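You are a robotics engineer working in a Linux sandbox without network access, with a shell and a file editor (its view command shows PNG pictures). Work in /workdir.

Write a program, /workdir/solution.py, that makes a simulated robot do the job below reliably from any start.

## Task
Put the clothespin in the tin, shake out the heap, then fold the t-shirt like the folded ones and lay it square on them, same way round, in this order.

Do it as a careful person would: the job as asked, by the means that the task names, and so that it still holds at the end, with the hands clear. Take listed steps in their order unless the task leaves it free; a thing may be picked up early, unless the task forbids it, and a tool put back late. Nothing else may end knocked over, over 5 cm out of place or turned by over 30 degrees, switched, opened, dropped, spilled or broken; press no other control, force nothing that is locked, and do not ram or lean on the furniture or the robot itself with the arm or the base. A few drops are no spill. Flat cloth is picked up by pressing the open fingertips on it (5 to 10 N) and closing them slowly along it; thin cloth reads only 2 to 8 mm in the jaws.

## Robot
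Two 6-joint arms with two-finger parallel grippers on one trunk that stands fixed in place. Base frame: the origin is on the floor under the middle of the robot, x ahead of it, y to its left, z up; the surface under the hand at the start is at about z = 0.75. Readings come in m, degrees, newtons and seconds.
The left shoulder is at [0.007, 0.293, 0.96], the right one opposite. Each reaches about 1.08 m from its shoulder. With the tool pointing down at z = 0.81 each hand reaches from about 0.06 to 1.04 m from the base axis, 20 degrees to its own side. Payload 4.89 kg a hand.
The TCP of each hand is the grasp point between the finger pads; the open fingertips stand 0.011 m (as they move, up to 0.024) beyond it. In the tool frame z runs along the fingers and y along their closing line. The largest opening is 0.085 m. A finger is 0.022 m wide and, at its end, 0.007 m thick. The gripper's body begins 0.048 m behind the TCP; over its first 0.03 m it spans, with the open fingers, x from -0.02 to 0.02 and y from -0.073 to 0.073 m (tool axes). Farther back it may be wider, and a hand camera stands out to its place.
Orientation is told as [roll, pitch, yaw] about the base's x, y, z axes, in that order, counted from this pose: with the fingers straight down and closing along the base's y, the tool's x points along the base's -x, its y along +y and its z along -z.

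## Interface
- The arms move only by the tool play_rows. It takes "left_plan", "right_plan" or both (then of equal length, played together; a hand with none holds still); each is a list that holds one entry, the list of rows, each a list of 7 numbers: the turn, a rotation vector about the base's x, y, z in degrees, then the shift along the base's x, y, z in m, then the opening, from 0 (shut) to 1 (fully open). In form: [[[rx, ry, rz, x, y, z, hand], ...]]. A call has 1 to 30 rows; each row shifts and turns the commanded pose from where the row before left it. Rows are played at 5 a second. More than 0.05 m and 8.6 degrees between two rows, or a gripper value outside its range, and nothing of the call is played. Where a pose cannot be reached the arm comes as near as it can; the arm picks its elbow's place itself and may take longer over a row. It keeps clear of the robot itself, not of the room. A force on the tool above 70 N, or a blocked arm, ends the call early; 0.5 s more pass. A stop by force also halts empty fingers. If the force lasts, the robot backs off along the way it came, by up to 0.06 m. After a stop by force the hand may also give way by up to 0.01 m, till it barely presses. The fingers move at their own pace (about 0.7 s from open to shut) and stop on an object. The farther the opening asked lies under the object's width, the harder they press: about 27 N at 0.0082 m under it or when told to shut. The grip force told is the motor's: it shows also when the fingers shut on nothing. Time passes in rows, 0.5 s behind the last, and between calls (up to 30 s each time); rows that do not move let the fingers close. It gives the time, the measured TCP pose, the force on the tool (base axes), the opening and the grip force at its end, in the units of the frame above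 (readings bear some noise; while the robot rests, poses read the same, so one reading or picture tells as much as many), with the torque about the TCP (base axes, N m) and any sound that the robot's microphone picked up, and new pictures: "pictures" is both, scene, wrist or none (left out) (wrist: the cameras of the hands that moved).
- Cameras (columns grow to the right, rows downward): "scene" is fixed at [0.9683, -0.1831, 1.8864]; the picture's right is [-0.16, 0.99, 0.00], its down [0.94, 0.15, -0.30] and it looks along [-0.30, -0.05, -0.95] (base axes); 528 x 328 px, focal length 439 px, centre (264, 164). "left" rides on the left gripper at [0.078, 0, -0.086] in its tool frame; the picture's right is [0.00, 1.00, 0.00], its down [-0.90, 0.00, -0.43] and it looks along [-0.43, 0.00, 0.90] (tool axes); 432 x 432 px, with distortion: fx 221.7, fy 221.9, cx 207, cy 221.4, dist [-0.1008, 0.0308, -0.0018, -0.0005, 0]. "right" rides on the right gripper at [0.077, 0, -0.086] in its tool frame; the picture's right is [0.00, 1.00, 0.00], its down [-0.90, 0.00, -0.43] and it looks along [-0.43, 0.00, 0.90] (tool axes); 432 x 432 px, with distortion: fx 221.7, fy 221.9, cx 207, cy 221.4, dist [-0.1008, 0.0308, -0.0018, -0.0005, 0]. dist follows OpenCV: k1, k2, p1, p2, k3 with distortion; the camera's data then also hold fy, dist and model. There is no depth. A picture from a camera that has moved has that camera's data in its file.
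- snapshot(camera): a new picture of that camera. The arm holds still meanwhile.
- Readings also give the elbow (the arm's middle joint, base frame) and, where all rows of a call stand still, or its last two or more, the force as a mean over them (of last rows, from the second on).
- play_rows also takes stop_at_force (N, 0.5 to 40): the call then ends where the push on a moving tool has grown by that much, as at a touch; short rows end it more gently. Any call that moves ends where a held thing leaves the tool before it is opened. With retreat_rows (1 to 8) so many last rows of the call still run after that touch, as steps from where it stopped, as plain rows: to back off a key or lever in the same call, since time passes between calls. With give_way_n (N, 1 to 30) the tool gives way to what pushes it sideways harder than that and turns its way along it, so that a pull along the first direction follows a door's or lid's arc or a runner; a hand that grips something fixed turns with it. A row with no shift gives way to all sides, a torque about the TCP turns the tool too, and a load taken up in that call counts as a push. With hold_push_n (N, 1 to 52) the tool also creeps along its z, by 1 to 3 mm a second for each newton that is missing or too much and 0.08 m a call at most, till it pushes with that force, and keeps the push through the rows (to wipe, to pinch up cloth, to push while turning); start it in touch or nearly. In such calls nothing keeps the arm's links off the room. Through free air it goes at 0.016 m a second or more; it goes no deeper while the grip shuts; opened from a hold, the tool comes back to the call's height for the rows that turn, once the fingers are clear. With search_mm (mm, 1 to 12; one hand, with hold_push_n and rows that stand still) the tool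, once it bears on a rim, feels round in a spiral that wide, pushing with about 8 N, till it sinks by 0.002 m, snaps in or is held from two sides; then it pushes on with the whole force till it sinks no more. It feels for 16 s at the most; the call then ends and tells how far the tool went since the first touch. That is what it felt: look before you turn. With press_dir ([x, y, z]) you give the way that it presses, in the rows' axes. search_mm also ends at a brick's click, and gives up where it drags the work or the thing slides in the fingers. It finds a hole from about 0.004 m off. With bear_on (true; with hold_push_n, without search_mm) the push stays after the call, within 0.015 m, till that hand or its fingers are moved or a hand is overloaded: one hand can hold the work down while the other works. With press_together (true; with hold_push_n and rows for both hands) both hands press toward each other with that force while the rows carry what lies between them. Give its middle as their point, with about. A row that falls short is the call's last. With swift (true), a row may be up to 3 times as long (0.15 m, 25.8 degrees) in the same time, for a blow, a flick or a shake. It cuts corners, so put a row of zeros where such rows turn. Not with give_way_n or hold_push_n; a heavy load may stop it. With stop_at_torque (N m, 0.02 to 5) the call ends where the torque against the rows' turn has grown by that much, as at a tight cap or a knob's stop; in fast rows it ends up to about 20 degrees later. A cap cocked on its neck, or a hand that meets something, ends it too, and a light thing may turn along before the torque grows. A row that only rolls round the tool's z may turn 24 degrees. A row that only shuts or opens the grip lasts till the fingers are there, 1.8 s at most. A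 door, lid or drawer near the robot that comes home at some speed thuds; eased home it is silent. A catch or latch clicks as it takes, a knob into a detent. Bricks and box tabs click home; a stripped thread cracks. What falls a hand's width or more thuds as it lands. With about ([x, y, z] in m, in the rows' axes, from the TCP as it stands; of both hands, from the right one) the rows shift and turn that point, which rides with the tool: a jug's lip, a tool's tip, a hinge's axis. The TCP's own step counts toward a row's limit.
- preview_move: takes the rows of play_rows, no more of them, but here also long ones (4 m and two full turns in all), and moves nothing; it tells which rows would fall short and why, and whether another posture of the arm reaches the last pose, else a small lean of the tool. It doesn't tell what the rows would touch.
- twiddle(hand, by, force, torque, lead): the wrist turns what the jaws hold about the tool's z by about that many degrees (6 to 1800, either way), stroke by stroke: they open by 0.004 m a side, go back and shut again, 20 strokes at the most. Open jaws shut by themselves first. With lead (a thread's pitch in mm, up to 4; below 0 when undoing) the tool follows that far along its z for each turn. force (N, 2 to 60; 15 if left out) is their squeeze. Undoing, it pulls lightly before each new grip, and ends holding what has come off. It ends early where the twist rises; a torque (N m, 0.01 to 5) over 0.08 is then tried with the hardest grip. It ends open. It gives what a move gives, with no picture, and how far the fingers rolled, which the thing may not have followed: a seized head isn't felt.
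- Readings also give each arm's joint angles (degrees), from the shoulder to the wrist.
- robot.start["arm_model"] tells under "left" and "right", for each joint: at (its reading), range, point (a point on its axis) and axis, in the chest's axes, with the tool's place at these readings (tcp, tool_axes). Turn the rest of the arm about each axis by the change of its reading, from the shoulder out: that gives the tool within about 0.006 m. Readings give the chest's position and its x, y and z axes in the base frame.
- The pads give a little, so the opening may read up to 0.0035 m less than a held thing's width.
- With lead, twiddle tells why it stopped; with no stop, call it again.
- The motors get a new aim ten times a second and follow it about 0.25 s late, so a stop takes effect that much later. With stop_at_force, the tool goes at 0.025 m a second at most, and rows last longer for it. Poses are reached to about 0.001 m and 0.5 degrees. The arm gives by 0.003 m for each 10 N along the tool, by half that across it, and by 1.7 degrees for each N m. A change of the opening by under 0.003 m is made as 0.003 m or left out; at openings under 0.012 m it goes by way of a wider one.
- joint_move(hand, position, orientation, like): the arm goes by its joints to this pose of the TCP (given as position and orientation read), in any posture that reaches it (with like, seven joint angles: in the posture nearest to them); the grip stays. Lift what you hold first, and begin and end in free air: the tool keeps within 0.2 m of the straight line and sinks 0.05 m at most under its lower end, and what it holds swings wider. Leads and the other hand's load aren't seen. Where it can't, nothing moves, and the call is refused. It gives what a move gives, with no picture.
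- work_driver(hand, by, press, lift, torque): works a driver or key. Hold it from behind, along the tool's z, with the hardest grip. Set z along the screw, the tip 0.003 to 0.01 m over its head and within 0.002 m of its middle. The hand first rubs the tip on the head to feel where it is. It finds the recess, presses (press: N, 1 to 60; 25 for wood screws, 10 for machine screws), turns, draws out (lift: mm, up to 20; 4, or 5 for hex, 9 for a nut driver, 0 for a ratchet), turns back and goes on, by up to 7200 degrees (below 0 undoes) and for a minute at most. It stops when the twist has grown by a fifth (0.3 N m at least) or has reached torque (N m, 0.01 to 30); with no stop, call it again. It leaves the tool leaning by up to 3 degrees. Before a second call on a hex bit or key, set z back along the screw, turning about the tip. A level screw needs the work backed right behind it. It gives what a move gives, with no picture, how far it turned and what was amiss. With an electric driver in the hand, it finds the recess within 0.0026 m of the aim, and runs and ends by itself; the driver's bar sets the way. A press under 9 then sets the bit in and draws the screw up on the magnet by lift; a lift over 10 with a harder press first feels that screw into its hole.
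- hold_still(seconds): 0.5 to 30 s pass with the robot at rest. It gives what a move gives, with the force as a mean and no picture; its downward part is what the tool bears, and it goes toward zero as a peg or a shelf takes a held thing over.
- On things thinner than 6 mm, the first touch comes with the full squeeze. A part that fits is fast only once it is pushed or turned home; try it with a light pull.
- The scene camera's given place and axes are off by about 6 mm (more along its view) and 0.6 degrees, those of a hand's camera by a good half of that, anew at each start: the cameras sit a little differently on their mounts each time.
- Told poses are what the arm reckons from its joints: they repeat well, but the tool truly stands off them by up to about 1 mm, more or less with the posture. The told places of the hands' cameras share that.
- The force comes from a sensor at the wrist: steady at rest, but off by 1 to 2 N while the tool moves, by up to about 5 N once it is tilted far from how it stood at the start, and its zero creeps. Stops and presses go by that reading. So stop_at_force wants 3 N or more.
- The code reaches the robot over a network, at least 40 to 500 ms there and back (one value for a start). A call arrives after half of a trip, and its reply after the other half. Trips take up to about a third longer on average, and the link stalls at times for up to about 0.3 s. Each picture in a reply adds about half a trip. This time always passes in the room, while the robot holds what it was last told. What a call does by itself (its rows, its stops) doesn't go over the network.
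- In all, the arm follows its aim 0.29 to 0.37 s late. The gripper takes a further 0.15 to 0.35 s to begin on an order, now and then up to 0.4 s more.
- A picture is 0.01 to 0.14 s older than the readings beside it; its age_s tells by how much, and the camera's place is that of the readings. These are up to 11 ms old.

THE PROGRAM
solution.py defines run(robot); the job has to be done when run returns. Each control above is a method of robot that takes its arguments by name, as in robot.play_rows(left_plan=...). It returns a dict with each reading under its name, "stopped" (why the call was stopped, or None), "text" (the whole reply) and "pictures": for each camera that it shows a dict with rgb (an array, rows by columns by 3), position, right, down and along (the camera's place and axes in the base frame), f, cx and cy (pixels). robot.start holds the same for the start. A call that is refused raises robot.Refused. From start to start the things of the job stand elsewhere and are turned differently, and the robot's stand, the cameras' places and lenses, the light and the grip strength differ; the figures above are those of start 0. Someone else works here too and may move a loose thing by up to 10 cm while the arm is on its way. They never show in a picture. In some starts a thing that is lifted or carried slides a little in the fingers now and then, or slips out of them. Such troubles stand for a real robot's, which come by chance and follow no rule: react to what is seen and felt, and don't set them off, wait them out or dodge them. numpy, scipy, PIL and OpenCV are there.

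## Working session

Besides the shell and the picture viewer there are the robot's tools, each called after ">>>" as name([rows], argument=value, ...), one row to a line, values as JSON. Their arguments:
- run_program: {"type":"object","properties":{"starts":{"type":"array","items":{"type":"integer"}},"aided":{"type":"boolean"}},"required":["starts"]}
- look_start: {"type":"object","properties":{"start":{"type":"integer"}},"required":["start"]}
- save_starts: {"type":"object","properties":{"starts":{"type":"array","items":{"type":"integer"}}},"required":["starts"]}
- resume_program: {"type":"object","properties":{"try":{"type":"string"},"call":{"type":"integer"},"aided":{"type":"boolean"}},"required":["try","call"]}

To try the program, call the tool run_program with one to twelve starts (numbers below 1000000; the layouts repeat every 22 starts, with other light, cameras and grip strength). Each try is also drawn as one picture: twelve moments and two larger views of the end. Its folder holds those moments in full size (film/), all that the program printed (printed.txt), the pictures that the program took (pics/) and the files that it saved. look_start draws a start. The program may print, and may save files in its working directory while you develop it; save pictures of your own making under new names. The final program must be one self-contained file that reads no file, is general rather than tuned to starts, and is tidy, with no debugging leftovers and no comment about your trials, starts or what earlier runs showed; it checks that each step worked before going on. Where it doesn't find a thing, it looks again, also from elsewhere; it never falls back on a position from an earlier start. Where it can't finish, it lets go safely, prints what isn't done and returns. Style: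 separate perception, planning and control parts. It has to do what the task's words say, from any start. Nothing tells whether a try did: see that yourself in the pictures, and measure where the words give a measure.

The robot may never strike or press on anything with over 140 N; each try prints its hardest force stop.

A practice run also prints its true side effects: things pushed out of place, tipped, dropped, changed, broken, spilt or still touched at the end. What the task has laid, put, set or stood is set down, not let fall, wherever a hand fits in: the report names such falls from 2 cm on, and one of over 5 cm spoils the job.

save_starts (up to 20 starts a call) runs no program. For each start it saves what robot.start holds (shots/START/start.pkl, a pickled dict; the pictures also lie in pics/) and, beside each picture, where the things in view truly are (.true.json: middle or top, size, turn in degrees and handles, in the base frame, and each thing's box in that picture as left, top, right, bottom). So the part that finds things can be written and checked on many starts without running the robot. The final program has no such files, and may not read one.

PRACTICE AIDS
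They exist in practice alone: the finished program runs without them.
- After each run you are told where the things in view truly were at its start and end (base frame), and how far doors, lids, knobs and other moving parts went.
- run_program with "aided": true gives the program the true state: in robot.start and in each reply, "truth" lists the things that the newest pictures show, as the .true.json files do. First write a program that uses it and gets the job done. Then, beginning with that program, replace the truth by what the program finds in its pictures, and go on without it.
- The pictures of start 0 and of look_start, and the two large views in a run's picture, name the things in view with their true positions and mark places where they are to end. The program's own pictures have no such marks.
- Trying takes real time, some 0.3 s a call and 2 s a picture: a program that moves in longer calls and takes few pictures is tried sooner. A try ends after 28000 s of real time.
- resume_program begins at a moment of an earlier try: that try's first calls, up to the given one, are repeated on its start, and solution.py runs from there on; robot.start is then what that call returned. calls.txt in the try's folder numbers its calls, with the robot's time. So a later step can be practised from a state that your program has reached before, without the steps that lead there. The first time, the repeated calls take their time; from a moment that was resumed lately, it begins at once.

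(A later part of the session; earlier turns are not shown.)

View /workdir/work/o.png

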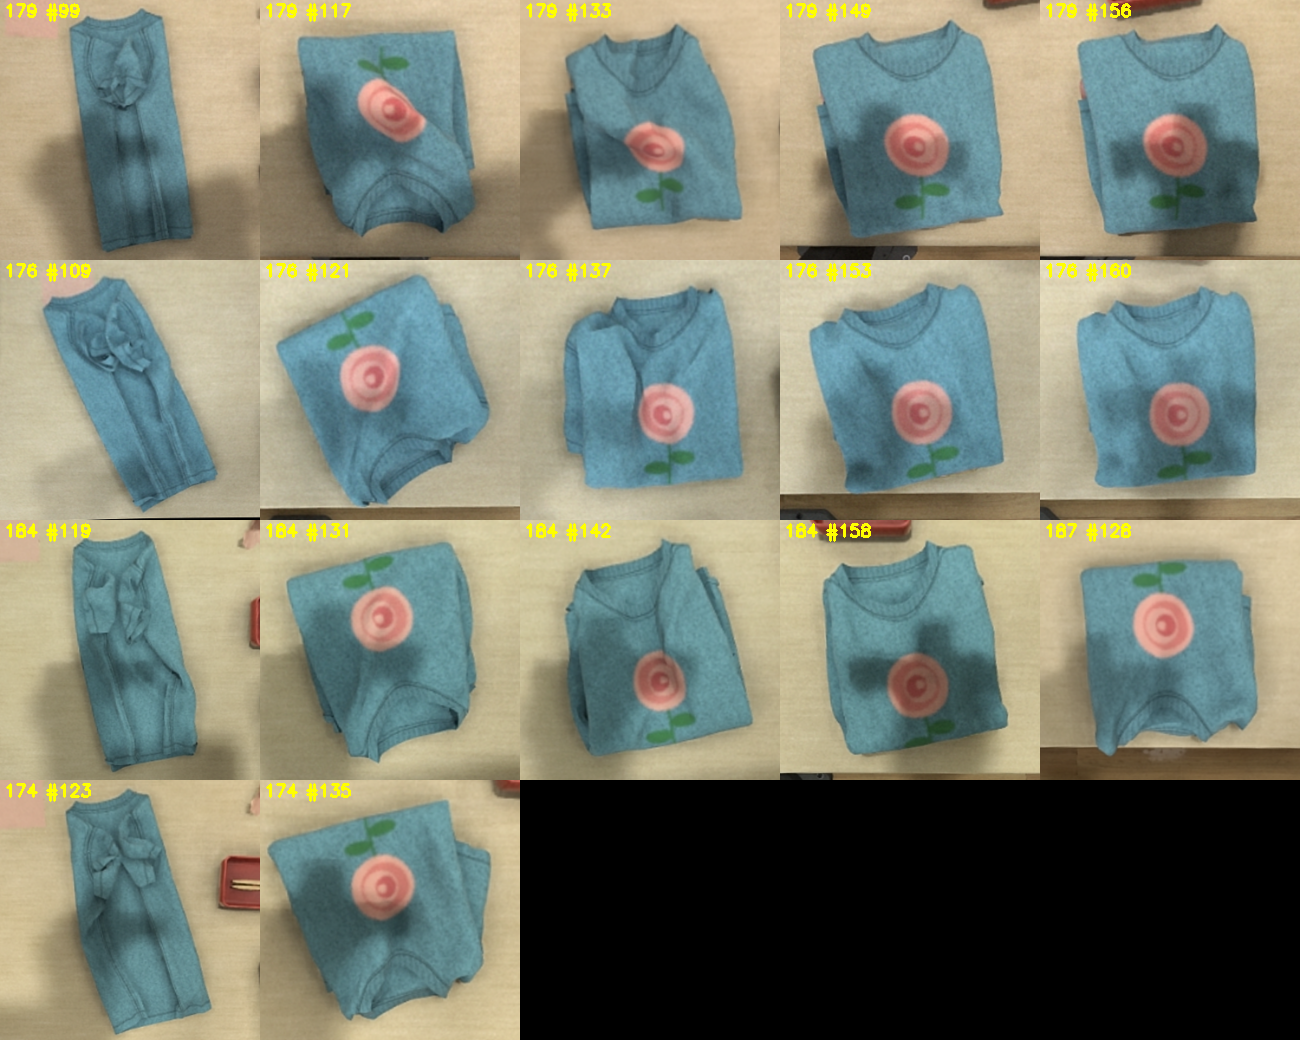

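```bash
cd /workdir && wc -l work/sol.py && sed -n 1,480p work/sol.py
```

```text
1426 work/sol.py
"""Put the clothespin in the tin, shake out the heap, fold the t-shirt and lay it on the pile.

Perception lays the hand cameras' pictures out on the table and measures things there.
Planning turns those measures into routes of the fingertips that both arms can follow.
Control plays the routes and checks the grips. The job, at the end, ties the three together.
Lengths are in metres, angles in degrees, all in the base frame.
"""
import functools
import heapq
import itertools
from collections import namedtuple

import cv2
import numpy as np
from scipy.spatial.transform import Rotation

TABLE = 0.75
OPEN = 0.085
GRAIN = 0.003    # the spacing of the points that stand for the shirt
SIDE = {"left": 1, "right": -1}
OTHER = {"left": "right", "right": "left"}


class Trouble(Exception):
    """A step did not work out."""


def wrap(angle, period=360):
    return (angle + period / 2) % period - period / 2


def toward(angle):
    return np.array([np.cos(np.radians(angle)), np.sin(np.radians(angle))])


def heading(vector):
    vector = np.asarray(vector)
    return np.degrees(np.arctan2(vector[..., 1], vector[..., 0]))


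def distance(a, b):
    return np.linalg.norm(np.asarray(a) - b, axis=-1)


class Axes(namedtuple("Axes", "origin angle")):
    """A frame on the table: s runs along the angle and v to the left of it."""

    def at(self, s, v=0.0):
        return self.origin + s * toward(self.angle) + v * toward(self.angle + 90)

    def local(self, points):
        offset = np.asarray(points) - self.origin
        return offset @ toward(self.angle), offset @ toward(self.angle + 90)


class Box(namedtuple("Box", "centre angle length width")):
    """A rectangle on the table whose length runs along the angle."""

    @property
    def axes(self):
        return Axes(self.centre, self.angle)

    def corners(self):
        return np.array([self.axes.at(s * self.length / 2, v * self.width / 2)
                         for s, v in ((1, 1), (1, -1), (-1, -1), (-1, 1))])

    def points(self):
        s, v = np.meshgrid(*(np.arange(-size / 2, size / 2, GRAIN)
                             for size in (self.length, self.width)))
        return self.axes.at(s.reshape(-1, 1), v.reshape(-1, 1))

    def beyond(self, points):
        """How far each of the points lies outside the rectangle."""
        s, v = self.axes.local(points)
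        return np.maximum(abs(s) - self.length / 2, abs(v) - self.width / 2)


def bounding_box(points):
    centre, (a, b), angle = cv2.minAreaRect(points.astype(np.float32))
    return Box(np.array(centre), angle if a > b else angle + 90, max(a, b), min(a, b))


# ---------------------------------------------------------------------------------- perception

class View:
    """A picture as log brightness, redness and blueness relative to the table."""

    OPEN_FINGERS = [(0, 310), (50, 300), (105, 245), (135, 245), (140, 290), (115, 350),
                    (125, 360), (285, 360), (297, 350), (272, 290), (275, 245), (305, 245),
                    (365, 300), (432, 315), (432, 432), (0, 432)]
    ANY_FINGERS = [(0, 310), (105, 238), (305, 238), (432, 315), (432, 432), (0, 432)]

    def __init__(self, picture, opening=None):
        """The opening is that of the fingers in a hand camera's picture."""
        self.picture = picture
        logs = np.log(cv2.GaussianBlur(picture["rgb"].astype(np.float32), (0, 0), 0.8) + 4)
        red, green, blue = np.moveaxis(logs, 2, 0)
        tones = np.dstack([logs.mean(2), red - green, blue - green])
        self.clear = np.ones(red.shape, np.uint8)
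        if opening is not None:
            fingers = self.OPEN_FINGERS if opening > OPEN - 0.004 else self.ANY_FINGERS
            cv2.fillPoly(self.clear, [np.array(fingers)], 0)
        pale = tones[(self.clear > 0) & (abs(tones[..., 1] - 0.1) < 0.16)
                     & (abs(tones[..., 2] + 0.19) < 0.19)]
        if len(pale) < 100:
            raise Trouble("the camera does not see the table")
        bright = pale[pale[:, 0] > np.percentile(pale[:, 0], 90) - 0.25]
        self.tones = tones - np.median(bright, 0)

    def middle(self):
        """The spot on the table that the camera looks at."""
        position, along = np.array(self.picture["position"]), np.array(self.picture["along"])
        return position[:2] + along[:2] * (position[2] - TABLE) / max(-along[2], 0.7)

    def pixels(self, points):
        camera = self.picture
        offset = points - np.asarray(camera["position"])
        depth = np.maximum(offset @ np.asarray(camera["along"]), 1e-3)
        x = offset @ np.asarray(camera["right"]) / depth
        y = offset @ np.asarray(camera["down"]) / depth
        k1, k2, p1, p2, k3 = camera.get("dist", np.zeros(5))
        r2 = np.minimum(x * x + y * y, 4)
        scale = 1 + r2 * (k1 + r2 * (k2 + r2 * k3))
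        x, y = (x * scale + 2 * p1 * x * y + p2 * (r2 + 2 * x * x),
                y * scale + 2 * p2 * x * y + p1 * (r2 + 2 * y * y))
        return ((camera["cx"] + camera["f"] * x).astype(np.float32),
                (camera["cy"] + camera.get("fy", camera["f"]) * y).astype(np.float32))


class Chart:
    """A view laid out on a level square of the given half size, at a height over the table."""

    def __init__(self, view, centre, half, height=0.002, step=0.002):
        self.step = step
        ticks = np.arange(-half, half, step)
        self.xy = np.stack(np.meshgrid(centre[0] + ticks, centre[1] + ticks, indexing="ij"), -1)
        level = np.full(self.xy.shape[:2], TABLE + height)
        columns, rows = view.pixels(np.dstack([self.xy, level]))
        self.seen = cv2.remap(view.clear, columns, rows, cv2.INTER_NEAREST) > 0
        tones = cv2.remap(view.tones, columns, rows, cv2.INTER_LINEAR,
                          borderMode=cv2.BORDER_REPLICATE)
        self.light, self.red, self.blue = np.moveaxis(tones, 2, 0)

    def disc(self, size):
        return cv2.getStructuringElement(cv2.MORPH_ELLIPSE, (int(size / self.step) | 1,) * 2)

    def morph(self, mask, operation, size):
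        return cv2.morphologyEx(mask.astype(np.uint8), operation, self.disc(size)) > 0

    def against_surroundings(self, tone, size=0.06):
        coarse = np.clip(128 + 100 * tone, 0, 255).astype(np.uint8)
        return tone - (cv2.medianBlur(coarse, int(size / self.step) | 1) - 127.5) / 100

    def table(self):
        return self.seen & (self.light > -0.9) & (np.hypot(self.red, self.blue) < 0.13)

    def shirt(self):
        return self.seen & (self.blue - self.red > 0.33) & (self.red < -0.15)

    def pile(self):
        return (self.seen & (self.red + self.blue > 0.17) & (self.red > 0.05) & (self.red < 0.42)
                & (self.blue > -0.02) & (self.light > -1.1))

    def tin(self):
        return self.seen & (self.red > 0.33) & (self.red + self.blue > 0.42)

    def vacant(self):
        """Bare table, or the shirt: no thing lies there, not even a thin or a pale one."""
        tone = cv2.GaussianBlur(self.light + 2 * self.red, (0, 0), 0.002 / self.step)
        thin = cv2.morphologyEx(tone, cv2.MORPH_BLACKHAT, self.disc(0.014)) > 0.08
        cloth = sum(self.blobs(self.shirt(), 0.005), np.zeros(thin.shape))
        return (self.table() & (self.red + self.blue < 0.1) & ~thin
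                | self.morph(cloth, cv2.MORPH_DILATE, 0.04))

    def blobs(self, mask, least_area):
        """The mask's connected parts with their holes filled, the largest first."""
        contours, _ = cv2.findContours(mask.astype(np.uint8), cv2.RETR_EXTERNAL,
                                       cv2.CHAIN_APPROX_SIMPLE)
        for contour in sorted(contours, key=cv2.contourArea, reverse=True):
            if cv2.contourArea(contour) * self.step ** 2 >= least_area:
                yield cv2.drawContours(np.zeros(mask.shape, np.uint8), [contour], 0, 1, -1) > 0

    def whole(self, blob):
        return self.seen[self.morph(blob, cv2.MORPH_DILATE, 0.012)].all()

    def on_table(self, blob, share):
        ring = (self.morph(blob, cv2.MORPH_DILATE, 0.05) & self.seen
                & ~self.morph(blob, cv2.MORPH_DILATE, 0.02))
        return ring.any() and self.table()[ring].mean() > share


def glimpses(view, colour, least_area):
    """The middles of the largest patches of a colour on the table, even of half hidden ones."""
    chart = Chart(view, view.middle(), 0.75, 0.02, 0.004)
    blobs = itertools.islice(chart.blobs(colour(chart), least_area), 3)
    return [chart.xy[blob].mean(0) for blob in blobs if chart.on_table(blob, 0.25)]


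def find_peg(view, near, half):
    chart = Chart(view, near, half, 0.01)
    warm = chart.seen & (chart.against_surroundings(chart.red - chart.blue) > 0.085)
    for blob in chart.blobs(chart.morph(warm, cv2.MORPH_CLOSE, 0.008), 0.0005):
        box = bounding_box(chart.xy[blob])
        if (0.06 < box.length < 0.11 and 0.011 < box.width < 0.04 and chart.whole(blob)
                and 0 < chart.red[blob].mean() < 0.125 and -0.22 < chart.blue[blob].mean() < -0.04
                and chart.light[blob].mean() > -0.85 and chart.on_table(blob, 0.55)):
            points = chart.xy[blob]
            axis = np.linalg.eigh(np.cov(points.T))[1][:, 1]
            return box._replace(angle=heading(axis))
    return None


def find_tin(view, near, half):
    chart = Chart(view, near, half, 0.03)
    for blob in chart.blobs(chart.morph(chart.tin(), cv2.MORPH_CLOSE, 0.008), 0.006):
        box = bounding_box(chart.xy[blob])
        if (0.1 < box.length < 0.17 and 0.07 < box.width < 0.13 and chart.whole(blob)
                and chart.on_table(blob, 0.3)):
            return box
    return None


def shows_peg_in(view, tin):
    chart = Chart(view, tin.centre, 0.08, 0.018, 0.001)
    s, v = tin.axes.local(chart.xy)
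    inside = chart.seen & (abs(s) < tin.length / 2 - 0.012) & (abs(v) < tin.width / 2 - 0.012)
    wood = inside & (chart.red < 0.3) & (chart.blue < 0.02) & (chart.light > -1.1)
    return wood.sum() * chart.step ** 2 > 0.0004


def find_pile(view, near, half, height=0.035):
    """The top folded shirt with its rounded rim; the box's angle points to its collar."""
    chart, rim = Chart(view, near, half, height), 0.008
    for blob in chart.blobs(chart.morph(chart.pile(), cv2.MORPH_OPEN, 0.012), 0.022):
        box = bounding_box(chart.xy[blob])
        if box.length < 0.3 and chart.whole(blob) and chart.on_table(blob, 0.3):
            box = fit_box(chart.xy[blob], box.angle)
            s, v = box.axes.local(chart.xy)
            seams = np.maximum(-chart.against_surroundings(chart.light, 0.02), 0)
            seams[~blob] = 0.1
            middle = (abs(v) < 0.25 * box.width) & (abs(s) < box.length / 2 - 0.006)
            ahead, behind = (seams[middle & (way * s > 0.2 * box.length)].mean() for way in (1, -1))
            return Box(box.centre, wrap(box.angle + (0 if ahead > behind else 180)),
                       box.length + 2 * rim, box.width + 2 * rim)
    return None


def find_shirt(view, near, half, height=0.002):
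    """The points that the shirt covers, or None unless all of it is in view."""
    chart = Chart(view, near, half, height, GRAIN)
    for blob in chart.blobs(chart.shirt(), 0.02):
        hue, light = np.median((chart.red + chart.blue)[blob]), np.median(chart.light[blob])
        teal, pale = hue < -0.27, hue > -0.1 and light > -0.25
        if not (teal or pale) and chart.whole(blob) and chart.on_table(blob, 0.15):
            return chart.xy[blob]
    return None


def edges_across(s, v, stations):
    """The least and the greatest v of the points at each station of s."""
    cuts = [v[abs(s - station) < 0.005] for station in stations]
    return np.array([(cut.min(), cut.max()) if len(cut) else (np.nan, np.nan) for cut in cuts]).T


def fit_box(points, angle, part=(0.1, 0.9)):
    """The box whose long sides follow the outline over the given part of its length."""
    axes = Axes(points.mean(0), angle)
    for _ in range(2):
        s, v = axes.local(points)
        stations = s.min() + np.ptp(s) * np.linspace(*part, 16)
        low, high = edges_across(s, v, stations)
        middle = (low + high) / 2
        slope = np.nanmedian((middle[8:] - middle[:8]) / (stations[8:] - stations[:8]))
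        axes = Axes(axes.at(0, np.nanmedian(middle - slope * stations)),
                    axes.angle + np.degrees(np.arctan(slope)))
    width = np.nanmedian(high - low)
    s, v = axes.local(points)
    low, high = edges_across(v, s, width * np.linspace(-0.42, 0.42, 15))
    start, end = np.nanpercentile(low, 25), np.nanpercentile(high, 75)
    return Box(axes.at((start + end) / 2), axes.angle, end - start, width)


def outermost(points, angle):
    reach = points @ toward(angle)
    return points[reach > reach.max() - 0.002].mean(0)


def corner_heading(points, corner):
    return heading(corner - points[distance(points, corner) < 0.035].mean(0))


def far_ends(points):
    """The two points of the outline that lie farthest apart."""
    hull = cv2.convexHull(points.astype(np.float32))[:, 0]
    spans = distance(hull[:, None], hull)
    return hull[list(np.unravel_index(spans.argmax(), spans.shape))].astype(float)


def third_end(points, ends):
    """The point of the outline that lies farthest from the line through the two ends."""
    return points[abs(Axes(ends[0], heading(ends[1] - ends[0])).local(points)[1]).argmax()]


def area(points):
    return len(points) * GRAIN ** 2


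def find_hem(points):
    """Axes in the middle of the hem and its corners, if a whole hem ends the outline."""
    depth, best = 0.09, (0.88, None)
    for angle in range(0, 360, 2):
        s, v = Axes(np.zeros(2), angle).local(points)
        band = v[s < np.percentile(s, 0.5) + depth]
        width = np.ptp(np.percentile(band, [0.5, 99.5]))
        fill = area(band) / (depth * width)
        if 0.29 < width < 0.36 and fill > best[0] and area(points) > 0.07:
            best = (fill, angle)
    angle = best[1]
    if angle is None:
        return None
    band = points[points @ toward(angle) < (points @ toward(angle)).min() + depth]
    left, right = (outermost(band, angle + side * 135) for side in (1, -1))
    return Axes((left + right) / 2, angle), left, right


def lies_flat(points, body, fullness):
    """Whether the outline is that of a whole shirt: wide, long and full, with both sleeves out."""
    s, v = body.axes.local(points)
    top, upper = v[s > body.length / 2 - 0.04], v[s > 0]
    return (body.width > 0.3 and 1.23 < body.length / body.width < 1.45 and abs(top.mean()) < 0.035
            and min(upper.max(), -upper.min()) > 0.56 * body.width
            and area(points) > fullness * body.length * body.width)


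def find_print(view, points):
    """The middle of the print on the shirt's chest, or None if that does not show."""
    chart = Chart(view, points.mean(0), 0.3, 0.02, GRAIN)
    cloth = next(chart.blobs(chart.shirt(), 0.012), np.zeros_like(chart.seen))
    red = chart.xy[chart.morph(cloth, cv2.MORPH_ERODE, 0.02) & (chart.red > 0.1)]
    return np.median(red, 0) if area(red) > 0.001 else None


def fit_packet(points, chest):
    """The box of the folded shirt; its angle points from the print on the chest to the collar."""
    box = bounding_box(points)
    return fit_box(points, box.angle + 90 * round((heading(box.centre - chest) - box.angle) / 90))


def is_neat(points, packet, pile):
    """Whether the packet is a full rectangle of the pile's size with nothing sticking out."""
    return (max(abs(packet.length - pile.length), abs(packet.width - pile.width)) < 0.022
            and area(points) > 0.92 * packet.length * packet.width
            and np.percentile(packet.beyond(points), 99.9) < 0.016)


def misfit(packet, pile):
    """How far the packet's edges lie from the pile's at the most."""
    return np.abs(pile.axes.local(pile.centre + packet.corners() - pile.corners())).max()


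def shows_edge(view, grip):
    """Whether the cloth still lies where the grip expects it: under it, and not beyond."""
    chart = Chart(view, grip.point, 0.09, grip.thickness)
    s, v = Axes(grip.point, grip.heading).local(chart.xy)
    line = chart.seen & (abs(v) < 0.004)
    under = ~chart.table()[line & (abs(s) < 0.008)]
    beyond = chart.shirt()[line & (abs(s - grip.depth - 0.03) < 0.008)]
    return under.sum() >= 0.3 * len(under) and beyond.sum() <= 0.7 * len(beyond)


class Floorplan:
    """How much each spot of the table is in the way of the shirt: 1 on things and off the table."""

    def __init__(self, views, centre):
        free, nearest = False, np.inf
        for view in views:
            chart = Chart(view, centre, 0.6, 0.0)
            camera = view.picture["position"]
            far = np.hypot(distance(chart.xy, camera[:2]), camera[2] - TABLE)
            closer = chart.morph(chart.seen, cv2.MORPH_ERODE, 0.02) & (far < nearest)
            free, nearest = np.where(closer, chart.vacant(), free), np.where(closer, far, nearest)
        room = cv2.distanceTransform(free.astype(np.uint8), cv2.DIST_L2, 5)[::4, ::4] * chart.step
        self.xy, self.step = chart.xy[::4, ::4], 4 * chart.step
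        self.crowding = np.clip(1 - room / 0.035, 0, 1) ** 2

    def overlap(self, outline, angle):
        """For each spot, the crowded area under the outline (s, v) laid there at this angle."""
        corners = np.array([Axes(np.zeros(2), angle).at(s, v) for s, v in outline]) / self.step
        half = int(abs(corners).max()) + 1
        stamp = cv2.fillPoly(np.zeros((2 * half + 1,) * 2, np.float32),
                             [np.round(corners[:, ::-1] + half).astype(np.int32)], 1)
        free = cv2.filter2D(1 - self.crowding, -1, stamp, borderType=cv2.BORDER_CONSTANT)
        return (stamp.sum() - free) * self.step ** 2


# ------------------------------------------------------------------------------------ planning
# A pose is an array: the point between the fingertips (x, y, z), the hand's yaw, the lean of
# the fingers as a level vector (two numbers), and the opening.

YAW, LEAN, GAP = 3, slice(4, 6), 6
DOWN = Rotation.from_matrix(np.diag([-1.0, 1.0, -1.0]))
CAMERA = np.array([0.078, 0, -0.086])
CLEAR = 0.15


def pose(xy, height, yaw=0.0, lean=(0, 0), gap=OPEN):
    return np.array([xy[0], xy[1], TABLE + height, yaw, lean[0], lean[1], gap], float)


def moved(start, shift=(0, 0), up=0.0, gap=None):
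    result = start + [shift[0], shift[1], up, 0, 0, 0, 0]
    if gap is not None:
        result[..., GAP] = gap
    return result


def raised(start, gap=None):
    return moved(start, up=max(0, TABLE + CLEAR - start[2]), gap=gap)


def tip_lead(gap):
    """How far the fingertips stand beyond the TCP; they swing forward as they shut."""
    link = 0.05715
    return 0.024 - link + np.sqrt(link ** 2 - (gap / 2 - 0.0055) ** 2)


def tool_frames(poses):
    """The TCP positions and the rotations of an array of poses."""
    zero = np.zeros(len(poses))
    tilt = Rotation.from_rotvec(np.c_[poses[:, 5], -poses[:, 4], zero], degrees=True)
    turns = tilt * Rotation.from_rotvec(np.c_[zero, zero, poses[:, YAW]], degrees=True) * DOWN
    return poses[:, :3] - turns.apply([0, 0, 1]) * tip_lead(poses[:, GAP:]), turns


def arm_base(hand):
    return np.array([0.06, 0.42 * SIDE[hand]])


def unwound(hand, xy, yaw):
    """The same yaw, counted within the turn that the wrist has there."""
    ahead = heading(np.asarray(xy) - arm_base(hand))
    return ahead + wrap(yaw - ahead)


class Postures:
    """How an arm stands at each of an array of poses."""

    UPPER, FORE, OFFSET, WRIST, HAND = 0.425, 0.3922, 0.134, 0.0997, 0.2423

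    def __init__(self, hand, poses):
        side, up = SIDE[hand], np.array([0, 0, 1.0])
        tcp, turns = tool_frames(poses)
        x, y, z = np.moveaxis(turns.as_matrix(), 2, 0)
        base = np.append(arm_base(hand), 0.96)
        wrist = tcp - self.HAND * z
        radius = np.maximum(distance(wrist[:, :2], base[:2]), self.OFFSET)
        swing = np.radians(heading(wrist - base)) + side * np.arcsin(self.OFFSET / radius)
        ahead = np.c_[np.cos(swing), np.sin(swing), np.zeros(len(poses))]
        inward = side * np.cross(ahead, up)
        link = side * np.cross(inward, z)
        link /= np.linalg.norm(link, axis=1, keepdims=True)
        knuckle = wrist - self.WRIST * link
        out, rise = ((knuckle - base) * ahead).sum(1), knuckle[:, 2] - base[2]
        stretch = np.hypot(out, rise)
        cosine = (stretch ** 2 + self.UPPER ** 2 - self.FORE ** 2) / (2 * stretch * self.UPPER)
        shoulder = np.arctan2(out, rise) - np.arccos(np.clip(cosine, -1, 1))
        elbow = base + self.UPPER * (np.sin(shoulder)[:, None] * ahead
                                     + np.cos(shoulder)[:, None] * up)
        self.roll = np.degrees(np.arctan2((np.cross(link, x) * z).sum(1), -(link * x).sum(1)))
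        aside, camera = self.OFFSET * inward, tcp + 0.075 * x - 0.095 * z
        base = base + 0 * tcp
        self.limbs = [(base - 0.12 * up, base, 0.07, 3), (base, base + aside, 0.065, 3),
                      (base + aside, base + aside, 0.07, 1),
                      (0.7 * base + 0.3 * elbow + aside, elbow + aside, 0.1, 6), (elbow, knuckle - aside, 0.05, 8),
                      (knuckle - aside, knuckle, 0.05, 3), (knuckle, wrist, 0.05, 3),
                      (wrist, tcp - 0.07 * z, 0.045, 5), (camera, camera, 0.03, 1),
                      (tcp - 0.04 * (z + y), tcp - 0.04 * (z - y), 0.025, 2)]
        lowest = np.minimum(knuckle[:, 2] - 0.07, camera[:, 2] - 0.038)
        lowest = np.minimum(lowest, tcp[:, 2] - 0.04 * (z[:, 2] + abs(y[:, 2])) - 0.025)
        rearmost = np.minimum(tcp[:, 0] - 0.04 * z[:, 0] - 0.05 * abs(y[:, 0]), wrist[:, 0] + 0.06)
```

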